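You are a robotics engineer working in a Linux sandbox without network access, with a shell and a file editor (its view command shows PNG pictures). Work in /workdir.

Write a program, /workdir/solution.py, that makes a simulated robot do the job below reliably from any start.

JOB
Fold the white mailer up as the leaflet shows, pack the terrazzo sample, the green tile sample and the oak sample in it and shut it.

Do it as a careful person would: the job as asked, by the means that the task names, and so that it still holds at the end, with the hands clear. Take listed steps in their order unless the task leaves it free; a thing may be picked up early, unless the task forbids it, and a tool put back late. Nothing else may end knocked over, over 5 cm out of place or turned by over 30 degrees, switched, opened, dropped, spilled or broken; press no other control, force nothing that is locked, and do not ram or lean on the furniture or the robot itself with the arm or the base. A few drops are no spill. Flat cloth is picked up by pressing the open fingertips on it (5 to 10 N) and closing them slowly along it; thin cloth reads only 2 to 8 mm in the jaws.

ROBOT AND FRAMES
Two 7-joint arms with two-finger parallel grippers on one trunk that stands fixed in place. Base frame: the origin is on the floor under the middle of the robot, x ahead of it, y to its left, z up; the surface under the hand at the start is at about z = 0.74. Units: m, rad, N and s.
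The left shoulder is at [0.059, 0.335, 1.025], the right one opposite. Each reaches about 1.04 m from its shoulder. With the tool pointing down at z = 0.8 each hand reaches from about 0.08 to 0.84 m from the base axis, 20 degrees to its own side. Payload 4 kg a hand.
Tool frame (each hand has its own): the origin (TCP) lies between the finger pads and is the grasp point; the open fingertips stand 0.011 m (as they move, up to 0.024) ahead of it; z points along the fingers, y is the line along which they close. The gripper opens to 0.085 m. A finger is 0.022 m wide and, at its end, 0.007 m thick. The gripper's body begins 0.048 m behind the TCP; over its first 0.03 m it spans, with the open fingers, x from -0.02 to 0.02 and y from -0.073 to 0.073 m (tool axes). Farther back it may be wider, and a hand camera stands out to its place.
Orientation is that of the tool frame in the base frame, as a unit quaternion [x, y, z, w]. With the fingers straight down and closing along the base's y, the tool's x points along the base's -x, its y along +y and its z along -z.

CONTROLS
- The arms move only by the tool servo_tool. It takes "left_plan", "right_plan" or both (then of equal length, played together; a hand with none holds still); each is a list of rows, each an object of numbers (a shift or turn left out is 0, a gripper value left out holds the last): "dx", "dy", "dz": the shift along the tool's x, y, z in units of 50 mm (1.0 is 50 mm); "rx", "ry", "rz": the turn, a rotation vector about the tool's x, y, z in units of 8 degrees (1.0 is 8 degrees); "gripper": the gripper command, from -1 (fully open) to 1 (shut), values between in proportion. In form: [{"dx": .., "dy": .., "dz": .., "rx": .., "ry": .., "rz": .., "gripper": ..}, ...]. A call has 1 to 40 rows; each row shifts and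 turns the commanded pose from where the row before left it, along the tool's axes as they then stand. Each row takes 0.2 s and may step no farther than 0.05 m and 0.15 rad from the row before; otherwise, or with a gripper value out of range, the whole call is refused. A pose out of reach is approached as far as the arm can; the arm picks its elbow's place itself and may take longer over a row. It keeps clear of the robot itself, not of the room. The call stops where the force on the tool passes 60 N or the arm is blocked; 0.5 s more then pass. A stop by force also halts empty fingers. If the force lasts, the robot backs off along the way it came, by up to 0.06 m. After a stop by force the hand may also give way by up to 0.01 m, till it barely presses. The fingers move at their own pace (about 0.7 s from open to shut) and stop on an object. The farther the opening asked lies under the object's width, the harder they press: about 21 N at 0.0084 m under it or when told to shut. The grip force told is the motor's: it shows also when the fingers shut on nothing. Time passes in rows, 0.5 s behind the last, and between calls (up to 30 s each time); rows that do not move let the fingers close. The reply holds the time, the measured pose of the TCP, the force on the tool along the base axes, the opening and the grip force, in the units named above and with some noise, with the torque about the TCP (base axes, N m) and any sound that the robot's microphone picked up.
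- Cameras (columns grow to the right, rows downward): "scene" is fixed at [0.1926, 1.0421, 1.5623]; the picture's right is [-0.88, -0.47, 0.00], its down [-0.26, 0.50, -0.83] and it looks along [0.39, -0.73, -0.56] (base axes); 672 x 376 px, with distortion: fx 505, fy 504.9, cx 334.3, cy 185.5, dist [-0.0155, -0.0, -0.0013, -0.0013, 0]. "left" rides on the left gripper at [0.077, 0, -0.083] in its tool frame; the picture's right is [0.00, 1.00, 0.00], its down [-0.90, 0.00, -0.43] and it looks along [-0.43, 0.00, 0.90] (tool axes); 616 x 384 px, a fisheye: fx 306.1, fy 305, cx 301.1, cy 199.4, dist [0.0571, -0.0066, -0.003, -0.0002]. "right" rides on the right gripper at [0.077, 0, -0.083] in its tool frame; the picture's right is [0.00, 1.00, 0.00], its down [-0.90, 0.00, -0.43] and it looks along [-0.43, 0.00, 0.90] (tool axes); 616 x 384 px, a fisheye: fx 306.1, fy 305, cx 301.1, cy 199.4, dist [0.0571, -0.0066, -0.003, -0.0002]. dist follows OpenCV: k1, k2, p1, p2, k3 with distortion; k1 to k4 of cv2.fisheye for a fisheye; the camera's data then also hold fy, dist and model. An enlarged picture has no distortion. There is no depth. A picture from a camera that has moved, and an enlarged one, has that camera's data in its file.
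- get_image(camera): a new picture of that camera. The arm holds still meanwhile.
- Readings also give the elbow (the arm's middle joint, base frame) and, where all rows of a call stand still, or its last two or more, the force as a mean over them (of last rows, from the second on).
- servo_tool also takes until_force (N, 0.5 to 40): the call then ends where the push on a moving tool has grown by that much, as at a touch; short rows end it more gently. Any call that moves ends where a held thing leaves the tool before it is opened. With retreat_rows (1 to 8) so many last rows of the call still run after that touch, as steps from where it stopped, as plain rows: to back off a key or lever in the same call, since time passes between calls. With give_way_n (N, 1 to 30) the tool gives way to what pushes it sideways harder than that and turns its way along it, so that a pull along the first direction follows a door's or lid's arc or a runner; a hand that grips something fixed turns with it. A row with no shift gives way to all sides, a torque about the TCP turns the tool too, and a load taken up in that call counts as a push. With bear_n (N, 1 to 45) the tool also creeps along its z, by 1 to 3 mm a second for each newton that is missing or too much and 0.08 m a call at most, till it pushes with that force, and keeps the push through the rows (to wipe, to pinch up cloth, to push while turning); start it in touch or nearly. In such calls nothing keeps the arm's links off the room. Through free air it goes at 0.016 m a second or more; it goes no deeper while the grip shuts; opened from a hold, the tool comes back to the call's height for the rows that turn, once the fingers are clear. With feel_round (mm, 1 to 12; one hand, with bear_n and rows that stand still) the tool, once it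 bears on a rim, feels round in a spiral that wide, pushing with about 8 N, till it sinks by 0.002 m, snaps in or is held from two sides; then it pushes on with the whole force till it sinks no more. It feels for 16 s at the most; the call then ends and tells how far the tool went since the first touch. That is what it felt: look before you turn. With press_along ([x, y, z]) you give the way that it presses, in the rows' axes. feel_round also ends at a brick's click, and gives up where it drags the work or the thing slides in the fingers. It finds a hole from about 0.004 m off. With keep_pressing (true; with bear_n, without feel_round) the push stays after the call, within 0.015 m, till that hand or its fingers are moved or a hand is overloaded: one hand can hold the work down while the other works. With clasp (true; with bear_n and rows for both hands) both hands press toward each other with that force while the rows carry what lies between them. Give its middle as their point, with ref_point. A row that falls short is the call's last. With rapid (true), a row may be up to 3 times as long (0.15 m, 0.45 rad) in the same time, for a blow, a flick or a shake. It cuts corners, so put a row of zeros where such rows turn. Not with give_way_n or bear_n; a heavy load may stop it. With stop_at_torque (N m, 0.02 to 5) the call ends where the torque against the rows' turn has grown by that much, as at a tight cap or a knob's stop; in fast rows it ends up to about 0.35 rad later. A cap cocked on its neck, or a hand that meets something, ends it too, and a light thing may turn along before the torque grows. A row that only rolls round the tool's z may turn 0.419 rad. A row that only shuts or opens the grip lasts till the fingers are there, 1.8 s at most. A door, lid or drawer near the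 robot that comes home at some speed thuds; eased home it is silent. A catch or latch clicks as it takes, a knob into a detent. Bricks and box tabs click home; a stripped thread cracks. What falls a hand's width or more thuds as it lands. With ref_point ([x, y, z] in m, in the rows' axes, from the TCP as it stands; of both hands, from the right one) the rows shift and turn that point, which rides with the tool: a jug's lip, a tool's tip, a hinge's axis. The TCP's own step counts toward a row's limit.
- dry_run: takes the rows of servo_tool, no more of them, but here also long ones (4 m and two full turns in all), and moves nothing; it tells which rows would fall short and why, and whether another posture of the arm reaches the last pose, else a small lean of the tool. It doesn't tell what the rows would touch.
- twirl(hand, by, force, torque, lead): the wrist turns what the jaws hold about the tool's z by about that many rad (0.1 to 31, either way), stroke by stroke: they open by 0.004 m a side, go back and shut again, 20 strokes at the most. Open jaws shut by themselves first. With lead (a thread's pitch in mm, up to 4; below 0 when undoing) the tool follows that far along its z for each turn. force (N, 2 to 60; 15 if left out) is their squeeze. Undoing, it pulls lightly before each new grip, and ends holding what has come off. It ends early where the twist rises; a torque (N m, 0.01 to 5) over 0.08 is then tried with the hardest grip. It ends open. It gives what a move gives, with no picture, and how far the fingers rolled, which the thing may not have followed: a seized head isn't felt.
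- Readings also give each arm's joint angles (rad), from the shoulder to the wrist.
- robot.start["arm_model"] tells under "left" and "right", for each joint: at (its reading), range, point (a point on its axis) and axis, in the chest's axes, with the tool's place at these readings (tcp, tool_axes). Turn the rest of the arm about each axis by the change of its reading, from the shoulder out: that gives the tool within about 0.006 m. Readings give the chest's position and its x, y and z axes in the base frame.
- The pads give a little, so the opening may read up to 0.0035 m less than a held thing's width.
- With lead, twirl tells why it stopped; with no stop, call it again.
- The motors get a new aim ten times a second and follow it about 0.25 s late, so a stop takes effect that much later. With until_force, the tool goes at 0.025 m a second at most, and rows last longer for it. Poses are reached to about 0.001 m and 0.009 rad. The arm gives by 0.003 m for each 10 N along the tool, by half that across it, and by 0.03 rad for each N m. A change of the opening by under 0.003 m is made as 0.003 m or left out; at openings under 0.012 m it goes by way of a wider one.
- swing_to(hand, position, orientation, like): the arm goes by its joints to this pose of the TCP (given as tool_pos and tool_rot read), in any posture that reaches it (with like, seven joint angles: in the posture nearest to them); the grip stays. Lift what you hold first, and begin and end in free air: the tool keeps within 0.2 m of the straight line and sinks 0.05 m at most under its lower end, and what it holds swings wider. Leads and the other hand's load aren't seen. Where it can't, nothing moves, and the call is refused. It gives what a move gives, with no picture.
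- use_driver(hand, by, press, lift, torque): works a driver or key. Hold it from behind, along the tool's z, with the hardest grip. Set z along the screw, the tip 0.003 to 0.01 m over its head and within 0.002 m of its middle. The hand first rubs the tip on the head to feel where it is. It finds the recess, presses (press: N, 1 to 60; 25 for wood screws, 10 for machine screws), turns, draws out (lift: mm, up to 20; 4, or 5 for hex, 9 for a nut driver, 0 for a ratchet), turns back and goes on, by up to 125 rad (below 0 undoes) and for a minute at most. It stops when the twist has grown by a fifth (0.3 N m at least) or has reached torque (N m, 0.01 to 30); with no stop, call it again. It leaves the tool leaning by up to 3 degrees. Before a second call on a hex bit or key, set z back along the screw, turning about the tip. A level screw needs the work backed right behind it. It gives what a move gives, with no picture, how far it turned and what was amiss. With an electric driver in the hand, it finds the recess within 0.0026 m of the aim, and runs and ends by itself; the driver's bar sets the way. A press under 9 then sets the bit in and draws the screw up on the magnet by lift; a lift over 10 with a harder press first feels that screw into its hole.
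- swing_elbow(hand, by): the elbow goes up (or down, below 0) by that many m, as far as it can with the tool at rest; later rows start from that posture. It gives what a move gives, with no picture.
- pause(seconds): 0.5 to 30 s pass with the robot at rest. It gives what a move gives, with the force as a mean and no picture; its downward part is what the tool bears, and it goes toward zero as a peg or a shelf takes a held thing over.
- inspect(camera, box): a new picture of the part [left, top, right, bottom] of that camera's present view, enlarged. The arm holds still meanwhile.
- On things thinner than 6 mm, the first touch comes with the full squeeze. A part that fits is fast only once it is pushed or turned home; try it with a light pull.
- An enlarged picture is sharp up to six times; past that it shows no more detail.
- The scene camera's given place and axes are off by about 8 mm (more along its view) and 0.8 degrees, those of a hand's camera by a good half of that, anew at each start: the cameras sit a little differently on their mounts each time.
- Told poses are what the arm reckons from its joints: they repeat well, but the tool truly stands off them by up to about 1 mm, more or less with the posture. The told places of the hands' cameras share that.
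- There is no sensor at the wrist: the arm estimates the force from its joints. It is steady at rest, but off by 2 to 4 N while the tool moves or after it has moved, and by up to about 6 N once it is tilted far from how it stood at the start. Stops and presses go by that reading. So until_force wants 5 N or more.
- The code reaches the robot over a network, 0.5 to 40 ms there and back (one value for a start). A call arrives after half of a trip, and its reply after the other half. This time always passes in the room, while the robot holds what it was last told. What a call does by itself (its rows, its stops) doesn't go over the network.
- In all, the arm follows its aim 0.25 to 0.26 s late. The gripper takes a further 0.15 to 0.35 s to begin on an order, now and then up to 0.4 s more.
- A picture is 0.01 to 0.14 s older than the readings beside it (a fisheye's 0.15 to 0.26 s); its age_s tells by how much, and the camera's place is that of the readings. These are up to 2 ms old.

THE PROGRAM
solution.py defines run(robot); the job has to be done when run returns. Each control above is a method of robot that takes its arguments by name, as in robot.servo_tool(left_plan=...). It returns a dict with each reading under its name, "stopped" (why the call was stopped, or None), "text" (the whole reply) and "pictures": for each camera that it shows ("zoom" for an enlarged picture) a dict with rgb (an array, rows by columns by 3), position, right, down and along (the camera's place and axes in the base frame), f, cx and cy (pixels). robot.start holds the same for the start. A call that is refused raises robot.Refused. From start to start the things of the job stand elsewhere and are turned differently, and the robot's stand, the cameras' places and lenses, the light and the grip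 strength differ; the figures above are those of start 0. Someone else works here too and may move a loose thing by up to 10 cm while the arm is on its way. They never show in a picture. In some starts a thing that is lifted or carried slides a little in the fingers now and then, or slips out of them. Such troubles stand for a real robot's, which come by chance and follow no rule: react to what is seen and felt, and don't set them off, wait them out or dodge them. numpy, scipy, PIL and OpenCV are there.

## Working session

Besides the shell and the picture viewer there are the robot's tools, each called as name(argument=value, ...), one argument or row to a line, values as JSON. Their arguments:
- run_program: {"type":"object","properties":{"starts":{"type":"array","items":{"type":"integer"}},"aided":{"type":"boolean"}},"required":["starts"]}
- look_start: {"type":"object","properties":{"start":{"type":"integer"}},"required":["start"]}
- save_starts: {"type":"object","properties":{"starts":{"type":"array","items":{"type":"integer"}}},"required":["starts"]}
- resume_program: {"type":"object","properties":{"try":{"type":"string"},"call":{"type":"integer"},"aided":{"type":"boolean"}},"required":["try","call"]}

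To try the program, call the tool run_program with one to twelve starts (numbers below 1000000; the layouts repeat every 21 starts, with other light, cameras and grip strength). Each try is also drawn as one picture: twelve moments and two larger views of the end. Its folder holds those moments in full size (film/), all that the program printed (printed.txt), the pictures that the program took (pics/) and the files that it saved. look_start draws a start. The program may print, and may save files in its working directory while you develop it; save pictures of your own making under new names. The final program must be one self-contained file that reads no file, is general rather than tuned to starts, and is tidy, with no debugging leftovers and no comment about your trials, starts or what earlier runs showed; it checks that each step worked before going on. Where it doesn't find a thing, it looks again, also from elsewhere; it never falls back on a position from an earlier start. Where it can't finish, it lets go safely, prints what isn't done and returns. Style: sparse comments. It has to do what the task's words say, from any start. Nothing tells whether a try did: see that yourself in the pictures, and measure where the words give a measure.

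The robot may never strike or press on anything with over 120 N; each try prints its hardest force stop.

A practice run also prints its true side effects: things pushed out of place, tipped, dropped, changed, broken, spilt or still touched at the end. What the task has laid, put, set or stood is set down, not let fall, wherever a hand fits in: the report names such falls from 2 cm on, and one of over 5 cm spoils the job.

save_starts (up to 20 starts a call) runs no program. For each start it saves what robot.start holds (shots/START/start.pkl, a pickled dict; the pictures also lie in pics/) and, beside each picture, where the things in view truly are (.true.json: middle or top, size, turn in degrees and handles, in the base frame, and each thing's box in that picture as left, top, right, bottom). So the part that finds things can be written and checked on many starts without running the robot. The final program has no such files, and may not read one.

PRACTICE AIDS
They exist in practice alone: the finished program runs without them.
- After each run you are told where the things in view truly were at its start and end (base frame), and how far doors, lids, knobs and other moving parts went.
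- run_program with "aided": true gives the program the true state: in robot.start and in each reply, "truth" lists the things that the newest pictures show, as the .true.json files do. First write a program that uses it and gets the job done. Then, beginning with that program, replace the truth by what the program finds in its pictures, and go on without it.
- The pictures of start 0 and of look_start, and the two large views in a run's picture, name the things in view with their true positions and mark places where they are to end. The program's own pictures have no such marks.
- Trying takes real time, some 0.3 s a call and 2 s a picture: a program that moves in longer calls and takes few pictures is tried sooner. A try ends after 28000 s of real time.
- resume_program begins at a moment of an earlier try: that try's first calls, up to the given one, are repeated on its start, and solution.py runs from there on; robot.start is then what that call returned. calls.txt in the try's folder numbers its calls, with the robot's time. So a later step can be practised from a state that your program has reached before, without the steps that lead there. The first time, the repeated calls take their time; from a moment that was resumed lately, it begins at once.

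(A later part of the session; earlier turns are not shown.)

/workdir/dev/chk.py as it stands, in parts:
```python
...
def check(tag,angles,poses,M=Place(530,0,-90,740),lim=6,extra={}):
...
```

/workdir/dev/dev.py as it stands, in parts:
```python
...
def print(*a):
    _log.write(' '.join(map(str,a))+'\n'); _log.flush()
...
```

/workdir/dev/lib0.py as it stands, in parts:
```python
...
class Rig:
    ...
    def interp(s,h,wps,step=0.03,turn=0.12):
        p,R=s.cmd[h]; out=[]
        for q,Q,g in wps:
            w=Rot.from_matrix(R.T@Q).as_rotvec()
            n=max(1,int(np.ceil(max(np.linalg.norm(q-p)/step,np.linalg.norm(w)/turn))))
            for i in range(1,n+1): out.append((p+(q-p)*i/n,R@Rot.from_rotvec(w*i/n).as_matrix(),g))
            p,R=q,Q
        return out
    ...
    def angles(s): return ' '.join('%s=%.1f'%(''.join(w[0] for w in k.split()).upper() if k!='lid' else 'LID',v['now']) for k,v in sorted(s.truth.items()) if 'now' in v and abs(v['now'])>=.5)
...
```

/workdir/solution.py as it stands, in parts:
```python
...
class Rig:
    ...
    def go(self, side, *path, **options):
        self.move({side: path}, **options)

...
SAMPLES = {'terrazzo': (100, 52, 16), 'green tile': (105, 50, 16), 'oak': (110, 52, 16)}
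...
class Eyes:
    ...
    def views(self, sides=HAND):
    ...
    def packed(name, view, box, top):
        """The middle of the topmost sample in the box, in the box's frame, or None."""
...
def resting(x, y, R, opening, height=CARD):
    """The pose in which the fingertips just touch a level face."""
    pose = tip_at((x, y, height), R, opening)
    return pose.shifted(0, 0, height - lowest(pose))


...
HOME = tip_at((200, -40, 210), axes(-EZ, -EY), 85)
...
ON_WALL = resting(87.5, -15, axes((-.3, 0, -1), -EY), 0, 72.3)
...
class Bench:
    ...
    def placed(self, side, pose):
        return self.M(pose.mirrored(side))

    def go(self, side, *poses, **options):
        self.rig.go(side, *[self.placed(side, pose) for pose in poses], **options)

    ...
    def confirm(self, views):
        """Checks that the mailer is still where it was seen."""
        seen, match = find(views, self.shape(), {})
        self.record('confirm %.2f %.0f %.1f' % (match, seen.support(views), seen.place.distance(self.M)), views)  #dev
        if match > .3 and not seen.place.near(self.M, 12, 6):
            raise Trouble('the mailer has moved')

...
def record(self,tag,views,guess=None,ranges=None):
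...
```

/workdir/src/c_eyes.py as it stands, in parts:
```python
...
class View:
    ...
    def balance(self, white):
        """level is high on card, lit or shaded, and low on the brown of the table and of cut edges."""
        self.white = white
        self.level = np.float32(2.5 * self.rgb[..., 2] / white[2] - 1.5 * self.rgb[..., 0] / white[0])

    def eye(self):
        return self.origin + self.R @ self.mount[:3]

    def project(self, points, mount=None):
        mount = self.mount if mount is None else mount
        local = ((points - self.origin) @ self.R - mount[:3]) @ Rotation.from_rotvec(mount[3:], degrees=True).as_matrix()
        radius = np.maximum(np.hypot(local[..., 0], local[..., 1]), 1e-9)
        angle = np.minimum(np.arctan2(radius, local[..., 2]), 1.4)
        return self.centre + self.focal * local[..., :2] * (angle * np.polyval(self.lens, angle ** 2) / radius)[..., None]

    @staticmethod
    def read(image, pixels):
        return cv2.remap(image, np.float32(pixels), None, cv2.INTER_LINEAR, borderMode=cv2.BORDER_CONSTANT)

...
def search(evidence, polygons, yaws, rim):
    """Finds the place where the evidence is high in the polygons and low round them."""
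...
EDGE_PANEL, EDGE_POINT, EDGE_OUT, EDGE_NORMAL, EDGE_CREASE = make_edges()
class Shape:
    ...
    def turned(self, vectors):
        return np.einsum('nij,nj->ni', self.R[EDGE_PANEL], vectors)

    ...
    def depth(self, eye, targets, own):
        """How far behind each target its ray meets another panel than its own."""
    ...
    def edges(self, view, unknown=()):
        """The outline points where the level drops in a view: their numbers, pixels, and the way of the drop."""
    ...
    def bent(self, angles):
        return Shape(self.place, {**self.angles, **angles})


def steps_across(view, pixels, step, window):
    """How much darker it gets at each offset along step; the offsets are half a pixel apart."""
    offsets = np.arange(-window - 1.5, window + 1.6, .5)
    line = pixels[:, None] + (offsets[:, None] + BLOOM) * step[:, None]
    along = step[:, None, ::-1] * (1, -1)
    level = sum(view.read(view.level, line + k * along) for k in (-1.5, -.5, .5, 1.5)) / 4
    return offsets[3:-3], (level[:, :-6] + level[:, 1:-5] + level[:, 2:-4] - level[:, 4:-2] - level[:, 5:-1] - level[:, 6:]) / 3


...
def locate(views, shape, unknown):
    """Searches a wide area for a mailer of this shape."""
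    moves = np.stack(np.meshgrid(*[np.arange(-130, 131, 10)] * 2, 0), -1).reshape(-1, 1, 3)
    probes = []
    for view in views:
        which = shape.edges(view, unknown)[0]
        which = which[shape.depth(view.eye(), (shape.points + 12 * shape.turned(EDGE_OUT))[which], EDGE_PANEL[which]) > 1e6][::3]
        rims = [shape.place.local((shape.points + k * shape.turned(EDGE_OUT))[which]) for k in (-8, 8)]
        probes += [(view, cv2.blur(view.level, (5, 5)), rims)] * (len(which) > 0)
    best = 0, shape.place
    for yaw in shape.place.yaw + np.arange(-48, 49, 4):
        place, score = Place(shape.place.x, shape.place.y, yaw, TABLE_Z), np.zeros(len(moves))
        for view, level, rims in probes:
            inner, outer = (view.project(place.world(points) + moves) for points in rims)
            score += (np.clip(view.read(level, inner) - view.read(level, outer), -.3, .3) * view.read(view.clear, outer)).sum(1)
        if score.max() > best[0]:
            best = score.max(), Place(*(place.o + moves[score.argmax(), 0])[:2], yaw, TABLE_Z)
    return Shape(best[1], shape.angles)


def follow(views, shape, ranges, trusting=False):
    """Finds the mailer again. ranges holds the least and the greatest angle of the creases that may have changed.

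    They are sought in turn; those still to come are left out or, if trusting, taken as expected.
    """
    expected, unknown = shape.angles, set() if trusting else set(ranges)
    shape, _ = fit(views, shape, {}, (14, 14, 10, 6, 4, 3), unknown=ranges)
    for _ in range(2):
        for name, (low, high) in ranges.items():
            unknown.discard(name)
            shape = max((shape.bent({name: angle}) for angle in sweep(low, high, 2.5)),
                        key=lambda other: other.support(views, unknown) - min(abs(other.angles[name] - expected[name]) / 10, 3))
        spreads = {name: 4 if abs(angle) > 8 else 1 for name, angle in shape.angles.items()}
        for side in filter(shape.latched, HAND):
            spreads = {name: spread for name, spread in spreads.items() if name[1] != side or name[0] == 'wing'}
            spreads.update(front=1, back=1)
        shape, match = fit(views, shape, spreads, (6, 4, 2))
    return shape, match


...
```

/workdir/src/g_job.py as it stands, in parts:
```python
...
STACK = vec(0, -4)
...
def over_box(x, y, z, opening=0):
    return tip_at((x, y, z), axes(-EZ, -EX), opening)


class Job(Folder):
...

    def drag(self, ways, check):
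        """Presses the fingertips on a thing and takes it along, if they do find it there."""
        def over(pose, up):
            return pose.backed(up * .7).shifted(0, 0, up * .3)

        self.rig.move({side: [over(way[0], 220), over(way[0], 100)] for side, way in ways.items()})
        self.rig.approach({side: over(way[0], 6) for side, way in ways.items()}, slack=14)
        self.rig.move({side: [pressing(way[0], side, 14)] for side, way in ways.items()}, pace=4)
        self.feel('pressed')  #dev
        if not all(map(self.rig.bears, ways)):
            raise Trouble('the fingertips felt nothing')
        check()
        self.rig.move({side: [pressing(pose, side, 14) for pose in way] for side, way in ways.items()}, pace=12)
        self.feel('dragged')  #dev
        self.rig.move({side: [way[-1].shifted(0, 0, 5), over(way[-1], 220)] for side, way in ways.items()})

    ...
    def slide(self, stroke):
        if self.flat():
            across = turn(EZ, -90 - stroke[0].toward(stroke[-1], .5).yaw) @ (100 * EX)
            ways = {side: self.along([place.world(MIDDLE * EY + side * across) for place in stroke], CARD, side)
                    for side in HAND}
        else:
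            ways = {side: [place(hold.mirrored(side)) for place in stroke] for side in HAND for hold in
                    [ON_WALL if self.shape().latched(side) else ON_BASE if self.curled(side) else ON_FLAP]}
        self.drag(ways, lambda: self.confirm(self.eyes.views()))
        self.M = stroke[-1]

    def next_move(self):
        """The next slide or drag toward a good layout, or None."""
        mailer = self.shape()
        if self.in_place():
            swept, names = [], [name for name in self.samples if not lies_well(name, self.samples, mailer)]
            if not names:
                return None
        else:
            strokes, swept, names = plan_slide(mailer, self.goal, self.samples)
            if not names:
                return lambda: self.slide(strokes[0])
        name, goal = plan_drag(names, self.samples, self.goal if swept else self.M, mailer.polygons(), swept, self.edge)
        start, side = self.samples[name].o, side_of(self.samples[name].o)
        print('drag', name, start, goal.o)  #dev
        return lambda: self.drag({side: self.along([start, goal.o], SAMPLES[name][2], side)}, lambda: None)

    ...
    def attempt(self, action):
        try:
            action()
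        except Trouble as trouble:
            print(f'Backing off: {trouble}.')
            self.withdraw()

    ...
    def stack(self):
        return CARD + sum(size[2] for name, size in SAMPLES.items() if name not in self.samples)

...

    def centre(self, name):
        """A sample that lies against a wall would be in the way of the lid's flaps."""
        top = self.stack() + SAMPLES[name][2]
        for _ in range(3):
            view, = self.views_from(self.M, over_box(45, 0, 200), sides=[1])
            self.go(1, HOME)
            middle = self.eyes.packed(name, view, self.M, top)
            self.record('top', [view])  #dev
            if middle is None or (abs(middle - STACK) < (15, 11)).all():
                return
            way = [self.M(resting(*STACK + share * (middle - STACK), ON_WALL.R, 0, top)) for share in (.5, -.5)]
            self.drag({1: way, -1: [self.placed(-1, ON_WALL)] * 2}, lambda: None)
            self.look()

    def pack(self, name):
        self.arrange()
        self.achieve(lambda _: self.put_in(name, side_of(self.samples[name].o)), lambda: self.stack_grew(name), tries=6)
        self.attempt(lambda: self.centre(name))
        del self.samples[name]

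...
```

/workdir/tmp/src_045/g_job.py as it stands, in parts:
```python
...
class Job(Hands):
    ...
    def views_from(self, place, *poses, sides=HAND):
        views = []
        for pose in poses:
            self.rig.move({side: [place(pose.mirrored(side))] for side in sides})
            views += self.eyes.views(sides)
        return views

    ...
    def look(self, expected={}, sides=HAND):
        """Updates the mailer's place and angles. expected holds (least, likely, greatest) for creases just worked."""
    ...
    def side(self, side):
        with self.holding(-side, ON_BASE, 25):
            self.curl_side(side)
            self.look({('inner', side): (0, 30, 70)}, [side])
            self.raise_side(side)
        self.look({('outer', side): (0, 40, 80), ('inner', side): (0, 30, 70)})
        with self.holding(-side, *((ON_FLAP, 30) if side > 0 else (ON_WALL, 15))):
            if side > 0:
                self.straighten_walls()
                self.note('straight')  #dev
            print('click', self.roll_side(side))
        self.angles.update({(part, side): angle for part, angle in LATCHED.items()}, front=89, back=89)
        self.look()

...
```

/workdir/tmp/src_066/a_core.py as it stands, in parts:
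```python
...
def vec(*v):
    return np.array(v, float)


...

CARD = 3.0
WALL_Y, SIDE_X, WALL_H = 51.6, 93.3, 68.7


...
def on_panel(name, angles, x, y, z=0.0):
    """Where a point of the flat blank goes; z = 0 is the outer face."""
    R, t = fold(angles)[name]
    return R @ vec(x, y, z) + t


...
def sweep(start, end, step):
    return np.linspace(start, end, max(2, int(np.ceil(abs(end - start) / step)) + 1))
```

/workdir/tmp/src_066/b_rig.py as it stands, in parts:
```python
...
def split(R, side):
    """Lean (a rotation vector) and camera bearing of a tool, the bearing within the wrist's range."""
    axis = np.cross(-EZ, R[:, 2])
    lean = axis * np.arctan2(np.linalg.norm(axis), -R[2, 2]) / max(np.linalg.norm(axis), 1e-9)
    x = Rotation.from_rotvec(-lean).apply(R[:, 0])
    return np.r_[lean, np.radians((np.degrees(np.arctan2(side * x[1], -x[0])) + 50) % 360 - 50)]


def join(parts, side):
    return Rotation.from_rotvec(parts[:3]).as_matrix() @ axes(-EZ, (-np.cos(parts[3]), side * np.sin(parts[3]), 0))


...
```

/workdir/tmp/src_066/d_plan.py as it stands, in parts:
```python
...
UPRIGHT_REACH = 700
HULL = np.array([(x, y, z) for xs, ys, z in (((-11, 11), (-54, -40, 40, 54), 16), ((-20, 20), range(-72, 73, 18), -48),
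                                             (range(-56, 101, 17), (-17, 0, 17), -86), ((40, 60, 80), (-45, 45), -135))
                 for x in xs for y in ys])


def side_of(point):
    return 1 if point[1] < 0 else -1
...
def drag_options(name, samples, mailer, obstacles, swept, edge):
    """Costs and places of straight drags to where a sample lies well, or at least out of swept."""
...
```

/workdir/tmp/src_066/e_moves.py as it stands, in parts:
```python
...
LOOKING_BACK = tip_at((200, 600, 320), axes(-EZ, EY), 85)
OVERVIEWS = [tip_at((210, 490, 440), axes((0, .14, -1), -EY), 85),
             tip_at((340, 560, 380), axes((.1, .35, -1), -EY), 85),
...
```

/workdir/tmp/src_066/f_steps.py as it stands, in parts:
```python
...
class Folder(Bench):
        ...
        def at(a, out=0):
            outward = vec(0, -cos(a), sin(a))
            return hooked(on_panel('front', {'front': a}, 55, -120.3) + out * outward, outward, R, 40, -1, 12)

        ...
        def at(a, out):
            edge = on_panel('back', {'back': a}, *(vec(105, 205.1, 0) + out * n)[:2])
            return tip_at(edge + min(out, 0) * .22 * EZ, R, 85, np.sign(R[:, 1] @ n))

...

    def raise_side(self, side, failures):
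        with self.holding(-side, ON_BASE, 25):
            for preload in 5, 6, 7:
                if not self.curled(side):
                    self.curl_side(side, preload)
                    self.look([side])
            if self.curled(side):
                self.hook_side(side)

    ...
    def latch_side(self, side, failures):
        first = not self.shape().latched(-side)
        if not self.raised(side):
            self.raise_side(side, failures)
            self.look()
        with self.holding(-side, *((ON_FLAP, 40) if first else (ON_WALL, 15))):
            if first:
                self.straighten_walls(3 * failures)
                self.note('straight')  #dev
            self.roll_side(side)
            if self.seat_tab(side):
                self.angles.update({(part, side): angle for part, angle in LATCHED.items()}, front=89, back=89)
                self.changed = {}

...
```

resume_program(
  try="072_start55",
  call=401,
  aided=true,
)

```text
start 55: the program ran to its end; ended at 1041 s after 137 calls; force stops 0; side effects: none; picture: runs/073_start55/film.png
truly, at the start (base frame, m): white mailer middle [0.574, -0.021, 0.741], turned -77.0 degrees; terrazzo sample middle [0.774, -0.183, 0.748], turned 19.0 degrees; white mailer inside top [0.577, -0.02, 0.743], turned -77.0 degrees; green tile sample middle [0.598, -0.324, 0.748], turned -81.0 degrees; oak sample middle [0.712, 0.258, 0.748], turned 155.0 degrees; white mailer right front ear middle [0.516, -0.149, 0.741], turned to -0.0 degrees (shut 90.0, open 0.0); white mailer right inner wall middle [0.618, -0.219, 0.741], turned to -0.0 degrees (shut 90.0, open 0.0); white mailer right wall top middle [0.61, -0.183, 0.741], turned to -0.0 degrees (shut 90.0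, open 0.0); white mailer right outer wall middle [0.602, -0.146, 0.741], turned to -0.0 degrees (shut 90.0, open 0.0); white mailer left wall top middle [0.537, 0.141, 0.741], turned to -0.0 degrees (shut 90.0, open 0.0); white mailer left outer wall middle [0.546, 0.104, 0.741], turned to -0.0 degrees (shut 90.0, open 0.0); white mailer left inner wall middle [0.529, 0.177, 0.741], turned to -0.0 degrees (shut 90.0, open 0.0); white mailer left front ear middle [0.466, 0.071, 0.741], turned to -0.0 degrees (shut 90.0, open 0.0); white mailer left back ear middle [0.631, 0.108, 0.741], turned to 0.0 degrees (shut 90.0, open 0.0); white mailer front wall middle [0.49, -0.04, 0.741], turned to 0.0 degrees (shut 90.0, open 0.0); white mailer right back ear middle [0.681, -0.112, 0.741], turned to 0.0 degrees (shut 90.0, open 0.0)
truly, at the end (base frame, m): white mailer middle [0.478, -0.001, 0.741], turned -86.0 degrees; terrazzo sample middle [0.477, 0.002, 0.751], turned 88.0 degrees; white mailer inside top [0.482, -0.001, 0.743], turned -86.0 degrees; green tile sample middle [0.609, -0.38, 0.748], turned -82.0 degrees; oak sample middle [0.712, 0.258, 0.748], turned 155.0 degrees; white mailer left lid wing middle [0.54, 0.11, 0.857], turned to 0.0 degrees (shut 90.0, open 0.0); white mailer right lid wing middle [0.553, -0.104, 0.857], turned to 1.3 degrees (shut 90.0, open 0.0); white mailer left wall top middle [0.472, 0.089, 0.811], turned to 89.7 degrees (shut 90.0, open 0.0); white mailer right wall top middle [0.484, -0.091, 0.811], turned to 88.9 degrees (shut 90.0, open 0.0); white mailer left outer wall middle [0.472, 0.092, 0.776], turned to 89.6 degrees (shut 90.0, open 0.0); white mailer right outer wall middle [0.484, -0.095, 0.776], turned to 89.6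 degrees (shut 90.0, open 0.0); white mailer left inner wall middle [0.472, 0.085, 0.777], turned to 89.7 degrees (shut 90.0, open 0.0); white mailer right inner wall middle [0.483, -0.088, 0.777], turned to 90.5 degrees (shut 90.0, open 0.0); white mailer left back ear middle [0.501, 0.09, 0.775], turned to 89.4 degrees (shut 90.0, open 0.0); white mailer right back ear middle [0.513, -0.089, 0.775], turned to 89.4 degrees (shut 90.0, open 0.0); white mailer tuck flap middle [0.575, 0.005, 0.933], turned to -0.6 degrees (shut 90.0, open 0.0)
truly, parts that move: white mailer right front ear turns from 90 (shut) to 0 (open) degrees: -0 at the start, -0 to -0 on the way, -0 at the end; white mailer right inner wall turns from 90 (shut) to 0 (open) degrees: -0 at the start, -0 to 90.5 on the way, 90.5 at the end; white mailer right wall top turns from 90 (shut) to 0 (open) degrees: -0 at the start, -0 to 88.9 on the way, 88.9 at the end; white mailer right outer wall turns from 90 (shut) to 0 (open) degrees: -0 at the start, -0 to 89.6 on the way, 89.6 at the end; white mailer left wall top turns from 90 (shut) to 0 (open) degrees: -0 at the start, -0 to 89.8 on the way, 89.7 at the end; white mailer left outer wall turns from 90 (shut) to 0 (open) degrees: -0 at the start, -0 to 90.4 on the way, 89.6 at the end; white mailer left inner wall turns from 90 (shut) to 0 (open) degrees: -0 at the start, -0 to 89.7 on the way, 89.7 at the end; white mailer left front ear turns from 90 (shut) to 0 (open) degrees: -0 at the start, -0 to -0 on the way, -0 at the end
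```

```bash
cd /workdir; d=$(ls -d runs/* | tail -1); grep -E "^==|WHERE|Stopp|Back|Trace|packed|dragged|Error|Trouble|!!" $d/log.txt | sed -E 's/; g \[.*//' | cut -c1-200
```

```text
  WHERE (477.3 -1.0 -86.6) t [21.8 -3.6 11. ] yaw 177 tilt 0
== goal (0, -4)
   packed terrazzo 0.79 [22.7 -3.4  0. ] -4
#421 885s dragged | r [-6.2 -3.3 19.8] o0 F[ 6  0 13] j[ 40  36 120] | l [-86.2 -14.4  71.9] o0 F[-1  0 13] j[ 33  34 124]
   packed terrazzo 0.82 [ 2.6 -2.1  0. ] -4
  WHERE (477.3 -1.0 -86.6) t [ 0.9 -2.4 11. ] yaw 177 tilt 0
== goal (-20, -20)
   packed terrazzo 0.83 [ 2.6 -2.1  0. ] -4
#446 919s dragged | r [-27.5 -25.3  20.1] o0 F[ 5  5 13] j[ 41  34 116] | l [-87.7 -14.9  72.1] o0 F[ 0 -1 10] j[ 32  34 124]
   packed terrazzo 0.71 [-22.6 -20.6   0. ] -8
  WHERE (477.0 -1.0 -86.5) t [-21.2 -19.8  11. ] yaw 177 tilt 0
== goal (0, -4)
   packed terrazzo 0.69 [-22.6 -20.6   0. ] -8
#471 954s dragged | r [ 7.4  2.2 19.8] o0 F[-5 -3 14] j[ 40  36 122] | l [-87.5 -14.3  72. ] o0 F[ 0  2 12] j[ 32  34 124]
   packed terrazzo 0.84 [-1.2 -1.8  0. ] 0
  WHERE (477.3 -1.0 -86.6) t [-0.3 -4.3 11. ] yaw 178 tilt 0
== goal (0, 14)
   packed terrazzo 0.81 [-1.2 -1.8  0. ] -4
#496 987s dragged | r [-1.9 19.1 19.9] o0 F[-1 -4 13] j[ 40  39 123] | l [-87.3 -15.9  72.1] o0 F[-1  0 11] j[ 33  35 123]
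   packed terrazzo 0.62 [3.2 9.  0. ] -4
  WHERE (478.0 -1.3 -86.3) t [-2.8  8.2 11. ] yaw 175 tilt 0
== goal (0, -4)
   packed terrazzo 0.75 [-0.8  9.2  0. ] -4
#521 1021s dragged | r [ 0.1 -7.8 19.9] o0 F[-1  5 12] j[ 41  35 119] | l [-86.6 -15.1  72. ] o0 F[ 0 -1 11] j[ 33  35 123]
   packed terrazzo 0.81 [-1.4 -2.5  0. ] -4
  WHERE (478.0 -1.3 -86.3) t [-3.4 -0.8 11. ] yaw 174 tilt 0
```

```bash
cd /workdir; python3 - <<'P'
import glob,re
for d in sorted(glob.glob('runs/06[67]*')):
    t=open(d+'/log.txt').read()
    if '== fold the wings' not in t: continue
    def looks(a,b): return re.findall(r'LOOK (\S+) .*?None (.*?) \|',t.split(a)[1].split(b)[0] if b else t.split(a)[1])
    def g(s,k): m=re.search(r'\b'+k+r'=(\S+)',s); return m.group(1) if m else '0'
    f=looks('== raise the front','== raise the back')[-1]; b=looks('== raise the back','== fold the right')
    e=looks('== fold the left ears','== raise the right')[-1]
    r=looks('== raise the right','== latch')[-1]; l=looks('== raise the left','== latch')[-1]; k=looks('== lay the lid','== raise')[-1]
    w=looks('== fold the wings',None)
    print(d[-2:],'f',g(f[1],'f'),'b',*[g(x[1],'b') for x in b],'ears',g(e[1],'fe'),g(e[1],'be'),'lid',g(e[1],'lid'),'o',g(r[1],'o').split('/')[0],g(l[1],'o').split('/')[1],'lid',g(k[1],'lid'),'|',*['[%s %s %s %s]'%(m,g(s,'lid'),g(s,'tuck'),g(s,'w')) for m,s in w[:-1]])
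P
```

```text
42 f 87 b 39 82 ears 84/87 86/86 lid 3 o 42 41 lid -17 | [0.36 25 -2 83/86] [0.50 24 49 85/84]
45 f 87 b 39 82 ears 86/88 86/85 lid 6 o 42 40 lid -16 | [0.37 26 -2 86/86] [0.51 26 48 87/86]
46 f 88 b 39 82 ears 85/88 86/86 lid 3 o 41 39 lid -17 | [0.33 25 -2 84/83] [0.49 24 48 84/83]
47 f 88 b 39 82 ears 85/85 87/85 lid 2 o 43 40 lid -18 | [0.34 37 0 88/88] [0.45 31 48 87/87]
48 f 88 b 39 82 ears 83/87 87/87 lid 4 o 43 41 lid -16 | [0.35 25 -2 86/85] [0.51 24 50 84/83]
49 f 88 b 39 82 ears 87/85 85/85 lid 4 o 43 39 lid -18 | [0.35 25 0 86/86] [0.52 24 50 83/83]
50 f 87 b 12 52 82 ears 86/85 85/85 lid 3 o 41 39 lid -17 | [0.39 24 0 86/84] [0.52 24 49 83/84]
51 f 87 b 40 82 ears 87/87 86/86 lid 3 o 43 39 lid -15 | [0.30 26 -3 85/86] [0.47 24 49 85/83]
52 f 88 b 9 51 82 ears 86/87 86/86 lid 3 o 37 40 lid -18 | [0.36 23 0 87/84] [0.50 24 49 87/84]
53 f 88 b 39 82 ears 85/86 87/86 lid 4 o 43 40 lid -17 | [0.36 25 -2 83/84] [0.51 24 50 83/83]
54 f 87 b 40 82 ears 85/88 85/85 lid 3 o 42 42 lid -16 | [0.43 22 -3 83/83] [0.54 23 47 84/84]
55 f 89 b 38 81 ears 85/87 86/87 lid 3 o 42 39 lid -17 | [0.34 27 -2 86/86] [0.50 27 48 86/86]
56 f 88 b 10 52 82 ears 86/88 85/86 lid 2 o 42 39 lid -18 | [0.31 24 0 83/83] [0.48 23 49 83/83]
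58 f 87 b 11 52 82 ears 85/86 86/85 lid 3 o 42 39 lid -16 | [0.31 25 -2 84/86] [0.48 24 49 83/85]
59 f 87 b 10 52 82 ears 87/85 85/85 lid 3 o 43 40 lid -17 | [0.29 25 -1 83/83] [0.49 23 50 83/83]
60 f 88 b 39 82 ears 85/87 85/85 lid 2 o 42 39 lid -17 | [0.36 24 -2 84/84] [0.51 24 49 83/83]
61 f 87 b 39 82 ears 85/87 85/85 lid 5 o 42 40 lid -16 | [0.35 35 -2 87/88] [0.45 28 49 87/86]
```

```bash
cd /workdir; python3 - <<'P'
p='src/g_job.py'; s=open(p).read()
a=s.index("    def centre(self, name):"); b=s.index("    def pack(self, name):")
s=s[:a]+'''    def centre(self, name):
        """A sample that lies against a wall would be in the way of the lid's flaps."""
        top = self.stack() + SAMPLES[name][2]
        for x in 45, 35, 55:
            view, = self.views_from(self.M, over_box(x, 0, 200), sides=[1])
            self.go(1, HOME)
            middle = self.eyes.packed(name, view, self.M, top)
            self.record('top', [view])  #dev
            if middle is None:
                continue
            if (abs(middle - STACK) < (15, 11)).all():
                return
            way = [self.M(resting(*(STACK + share * (middle - STACK)), ON_WALL.R, 0, top)) for share in (.5, -.5)]
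            self.attempt(lambda: self.drag({1: way, -1: [self.placed(-1, ON_WALL)] * 2}))
            self.look()

'''+s[b:]
s=s.replace("        self.attempt(lambda: self.centre(name))\n","        self.centre(name)\n")
s=s.replace("def drag(self, ways, check):","def drag(self, ways, confirm=False):")
s=s.replace("        check()\n","        if confirm:\n            self.confirm(self.eyes.views())\n")
s=s.replace("self.drag(ways, lambda: self.confirm(self.eyes.views()))","self.drag(ways, confirm=True)")
s=s.replace("SAMPLES[name][2], side)}, lambda: None)","SAMPLES[name][2], side)})")
open(p,'w').write(s)
P
dev/b; python3 - <<'P'
import ast,re,collections
s=open('/workdir/solution.py').read(); t=ast.parse(s)
names=set()
for n in ast.walk(t):
    if isinstance(n,(ast.FunctionDef,ast.ClassDef)): names.add(n.name)
    if isinstance(n,ast.Name) and isinstance(n.ctx,ast.Store): names.add(n.id)
    if isinstance(n,ast.Attribute) and isinstance(n.ctx,ast.Store): names.add(n.attr)
    if isinstance(n,ast.alias): names.add(n.name)
print('once:',[k for k in names if len(re.findall(r'\b%s\b'%re.escape(k),s))<2])
for f in ast.walk(t):
    if isinstance(f,ast.FunctionDef):
        loads={n.id for n in ast.walk(f) if isinstance(n,ast.Name) and isinstance(n.ctx,ast.Load)}
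        st={n.id for n in ast.walk(f) if isinstance(n,ast.Name) and isinstance(n.ctx,ast.Store)}|{a.arg for a in f.args.args}
        u=st-loads-{'_','self'}
        if u: print(f.name,u)
L=s.splitlines(); print(len(L),'lines; long:',[(i+1,len(l)) for i,l in enumerate(L) if len(l)>120])
print([l.strip() for l in L if 'print(' in l]); print([l.strip() for l in L if '#' in l])
P
```

```text
once: ['WALL_Y', 'numpy', 'WALL_H', 'run']
raise_side {'failures'}
1545 lines; long: [(377, 121), (380, 122), (517, 128), (570, 129), (578, 128), (595, 128), (804, 122), (1062, 122), (1221, 121), (1234, 122)]
["print(f'Backing off: {trouble}.')", "print(f'Stopped: {trouble}. Not done:', ', '.join(task for task, _ in steps[index:]))", "print('The mailer is folded, packed and shut.')"]
['# ---------------------------------------------------------------- the blank', '# ---------------------------------------------------------------- the robot', '# Card that slides off half open fingers also counts as a lost load.', '# ---------------------------------------------------------------- seeing', 'BLOOM = .55  # pixels by which bright card seems to swell', '# ---------------------------------------------------------------- making room', 'MIDDLE = 40  # the blank turns in the least room about this Y', '# ---------------------------------------------------------------- hands and eyes on the mailer', 'GIVE, SPLAY = 0.58, 0.14  # mm per N of push: the arm gives along it, and would slide away from its shoulder', '# ---------------------------------------------------------------- folding', "# The holding hand stays just over the card, or the lid's weight would tip the blank over.", '# ---------------------------------------------------------------- the job']
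```

```bash
cd /workdir; python3 - <<'P'
def rep(p,*pairs):
    s=open(p).read()
    for a,b in pairs:
        assert s.count(a)==1,(p,a,s.count(a)); s=s.replace(a,b)
    open(p,'w').write(s)
rep('src/a_core.py',("CARD = 3.0\nWALL_Y, SIDE_X, WALL_H = 51.6, 93.3, 68.7\n","CARD, SIDE_X = 3.0, 93.3\n"))
rep('src/c_eyes.py',
("""        local = ((points - self.origin) @ self.R - mount[:3]) @ Rotation.from_rotvec(mount[3:], degrees=True).as_matrix()
""","""        twist = Rotation.from_rotvec(mount[3:], degrees=True).as_matrix()
        local = ((points - self.origin) @ self.R - mount[:3]) @ twist
"""),
("""        return self.centre + self.focal * local[..., :2] * (angle * np.polyval(self.lens, angle ** 2) / radius)[..., None]
""","""        scale = angle * np.polyval(self.lens, angle ** 2) / radius
        return self.centre + self.focal * local[..., :2] * scale[..., None]
"""),
("""    return offsets[3:-3], (level[:, :-6] + level[:, 1:-5] + level[:, 2:-4] - level[:, 4:-2] - level[:, 5:-1] - level[:, 6:]) / 3
""","""    mean = (level[:, :-2] + level[:, 1:-1] + level[:, 2:]) / 3
    return offsets[3:-3], mean[:, :-4] - mean[:, 4:]
"""),
("""        which = shape.edges(view, unknown)[0]
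        which = which[shape.depth(view.eye(), (shape.points + 12 * shape.turned(EDGE_OUT))[which], EDGE_PANEL[which]) > 1e6][::3]
        rims = [shape.place.local((shape.points + k * shape.turned(EDGE_OUT))[which]) for k in (-8, 8)]
""","""        which, out = shape.edges(view, unknown)[0], shape.turned(EDGE_OUT)
        which = which[shape.depth(view.eye(), (shape.points + 12 * out)[which], EDGE_PANEL[which]) > 1e6][::3]
        rims = [shape.place.local((shape.points + k * out)[which]) for k in (-8, 8)]
"""),
("""            score += (np.clip(view.read(level, inner) - view.read(level, outer), -.3, .3) * view.read(view.clear, outer)).sum(1)
""","""            drop = np.clip(view.read(level, inner) - view.read(level, outer), -.3, .3)
            score += (drop * view.read(view.clear, outer)).sum(1)
"""),
("""            shape = max((shape.bent({name: angle}) for angle in sweep(low, high, 2.5)),
                        key=lambda other: other.support(views, unknown) - min(abs(other.angles[name] - expected[name]) / 10, 3))
""","""            angles = sweep(low, high, 2.5)
            support = vec(*[shape.bent({name: angle}).support(views, unknown) for angle in angles])
            shape = shape.bent({name: angles[np.argmax(support - np.minimum(abs(angles - expected[name]) / 10, 3))]})
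"""))
rep('src/e_moves.py',
("""OVERVIEWS = [""","""OVERVIEWS = ["""))
rep('src/d_plan.py',
("""HULL = np.array([(x, y, z) for xs, ys, z in (((-11, 11), (-54, -40, 40, 54), 16), ((-20, 20), range(-72, 73, 18), -48),
                                             (range(-56, 101, 17), (-17, 0, 17), -86), ((40, 60, 80), (-45, 45), -135))
                 for x in xs for y in ys])
""","""HULL = np.array([(x, y, z) for xs, ys, z in (
    ((-11, 11), (-54, -40, 40, 54), 16),  # fingertips
    ((-20, 20), range(-72, 73, 18), -48),  # knuckles
    (range(-56, 101, 17), (-17, 0, 17), -86),  # camera
    ((40, 60, 80), (-45, 45), -135)) for x in xs for y in ys])
"""))
rep('src/f_steps.py',("def raise_side(self, side, failures):","def raise_side(self, side, _=0):"),("self.raise_side(side, failures)","self.raise_side(side)"))
P
dev/b; awk 'length>120 {print FILENAME": "FNR": "$0}' solution.py
```

```text
solution.py: 810:             rest = [drag_options(other, {**samples, name: goal}, *surroundings)[0][0] for other in names if other != name]
solution.py: 1068:         self.go(side, *[at(a, np.interp(a, [20, 50], [-preload, -4])) for a in [2, 4, 7, *sweep(11, 68, 4)] if a > start],
solution.py: 1227:         q = min((on_panel('lid', angles, 15, y) for y in range(130, 220)), key=lambda q: abs(np.linalg.norm(q - p) - 46))
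solution.py: 1240:         self.go(1, *[at(lid + (46 - lid) * t, tuck + (bend - tuck) * t, 12 - 12 * t ** 3) for t in np.linspace(0, 1, 16)],
```

```bash
cd /workdir; python3 - <<'P'
def rep(p,*pairs):
    s=open(p).read()
    for a,b in pairs:
        assert s.count(a)==1,(p,a,s.count(a)); s=s.replace(a,b)
    open(p,'w').write(s)
rep('src/d_plan.py',("""            rest = [drag_options(other, {**samples, name: goal}, *surroundings)[0][0] for other in names if other != name]
""","""            after = {**samples, name: goal}
            rest = [drag_options(other, after, *surroundings)[0][0] for other in names if other != name]
"""))
rep('src/f_steps.py',
("""        self.go(side, *[at(a, np.interp(a, [20, 50], [-preload, -4])) for a in [2, 4, 7, *sweep(11, 68, 4)] if a > start],
                pace=10)
""","""        arc = [a for a in (2, 4, 7, *sweep(11, 68, 4)) if a > start]
        self.go(side, *[at(a, np.interp(a, [20, 50], [-preload, -4])) for a in arc], pace=10)
"""),
("""        q = min((on_panel('lid', angles, 15, y) for y in range(130, 220)), key=lambda q: abs(np.linalg.norm(q - p) - 46))
""","""        q = min((on_panel('lid', angles, 15, y) for y in range(130, 220)),
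                key=lambda point: abs(np.linalg.norm(point - p) - 46))
"""),
("""        self.go(1, *[at(lid + (46 - lid) * t, tuck + (bend - tuck) * t, 12 - 12 * t ** 3) for t in np.linspace(0, 1, 16)],
                pace=4)
""","""        self.go(1, *[at(lid + (46 - lid) * t, tuck + (bend - tuck) * t, 12 - 12 * t ** 3)
                     for t in np.linspace(0, 1, 16)], pace=4)
"""))
P
cat > dev/t21.py <<'P'
# the tidied vision must give what the tested one gave
import glob,numpy as np,pickle,cv2
def load(d):
    g={}; exec('\n'.join(''.join(l for l in open(f) if not l.rstrip().endswith('#dev')) for f in sorted(glob.glob(d+'/*.py'))),g); return g
f=open('/workdir/runs/067_start61/looks.pkl','rb'); R=[]
try:
    while True: R.append(pickle.load(f))
except EOFError: pass
G=[load('/workdir/tmp/src_066'),load('/workdir/src')]; worst=0
for r in [r for r in R if r['guess']][::2]:
    o=[]
    for g in G:
        V=[]
        for side,meta,png in r['views']:
            v=g['View'](dict(meta,rgb=cv2.imdecode(png,1)),side,r['mounts'][side].copy()); v.balance(r['white'][side]); V.append(v)
        sh=g['Shape'](g['Place'](*r['guess'][0],740),r['guess'][1]); s,m=g['find'](V,sh,r['ranges']); l=g['locate'](V,sh,r['ranges']).place
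        o.append(np.r_[s.place.x,s.place.y,s.place.yaw,m,l.x,l.y,l.yaw,list(s.angles.values())])
    worst=max(worst,abs(o[0]-o[1]).max())
print('largest difference',worst)
P
python3 dev/t21.py; dev/b x0.py 0; rm -rf tmp/src_074; cp -r src tmp/src_074
```

```text
largest difference 0.0007914411063154603
```

```bash
cd /workdir; ls; ls src dev; wc -l src/* solution.py; cat dev/b dev/s
```

```text
__pycache__
dev
pics
runs
shots
solution.py
src
start0
tmp
dev:
b
chk.py
common.py
dev.py
drop.py
e1.py
e2.py
e3.py
e4.py
e5.py
e6.py
l
lib0.py
mk.sh
mock.py
mont.py
p
rec.py
s
t1.py
t10.py
t11.py
t12.py
t13.py
t14.py
t15.py
t16.py
t17.py
t18.py
t19.py
t2.py
t20.py
t21.py
t3.py
t4.py
t5.py
t6.py
t7.py
t8.py
t9.py
tools.py
v1.py
v2.py
v3.py
v4.py
x0.py
x1.py
x10.py
x2.py
x3.py
x4.py
x5.py
x6.py
x7.py
x8.py
x9.py

src:
a_core.py
b_rig.py
c_eyes.py
d_plan.py
e_moves.py
f_steps.py
g_job.py
   184 src/a_core.py
   131 src/b_rig.py
   373 src/c_eyes.py
   125 src/d_plan.py
   156 src/e_moves.py
   324 src/f_steps.py
   296 src/g_job.py
  1689 solution.py
  3278 total
#!/bin/bash
# b [exp.py] [CALL0] : build solution.py (with dev harness + experiment if given)
cd /workdir
python3 - "$@" <<'P'
import sys,glob
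s='\n'.join(open(f).read() for f in sorted(glob.glob('src/*.py')))
if len(sys.argv)>1:
    s+='\nCALL0=%s\n'%(sys.argv[2] if len(sys.argv)>2 else 0)+open('dev/dev.py').read()+open('dev/common.py').read()+open('dev/'+sys.argv[1]).read()
    if len(sys.argv)>3:
        import pickle,numpy as np
        f=open(glob.glob('runs/%s*/looks.pkl'%sys.argv[3])[0],'rb'); R=[]
        try:
            while True: R.append(pickle.load(f))
        except EOFError: pass
        r=[r for r in R if r['call']<=int(sys.argv[2])][-1]
        def plain(x): return {k:plain(v) for k,v in x.items()} if isinstance(x,dict) else None if x is None else np.round(np.float64(x),3).tolist()
        s+='\nSTATE=%r\n'%{k:plain(r[k]) for k in ('est','angles','edge','mounts','white','places','stack') if k in r}
else: s=''.join(l for l in s.splitlines(True) if not l.rstrip().endswith('#dev'))
open('solution.py','w').write(s); compile(s,'solution.py','exec')
P
#!/bin/bash
# s RUN : short summary of the logs of a run number
for d in /workdir/runs/$1*; do echo "### $d"; grep -E '^(==|Backing|Stopped|NOT DONE|Traceback|The mailer|drag|#[0-9]+ [0-9]+s (LOST|o[0-9]|stack|108|curled))|!!' $d/log.txt | grep -v 'left the tool\|changed by as much as was asked; the commanded pose now lies on the row.s line, as far along as the tool got \[\]' | sed -E 's/\| r \[.*//; s/^#[0-9]+ [0-9]+s //; s/the force on the tool changed.*/touch)/; s/\[ */[/g' | cut -c1-130 | awk '{printf "%s; ", $0} END {print ""}' | sed 's/== //g; s/servo_tool None//g; s/  */ /g; s/ ;/;/g; s/ the / /g'; grep LOOK $d/log.txt | tail -1 | cut -c1-200; done
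```

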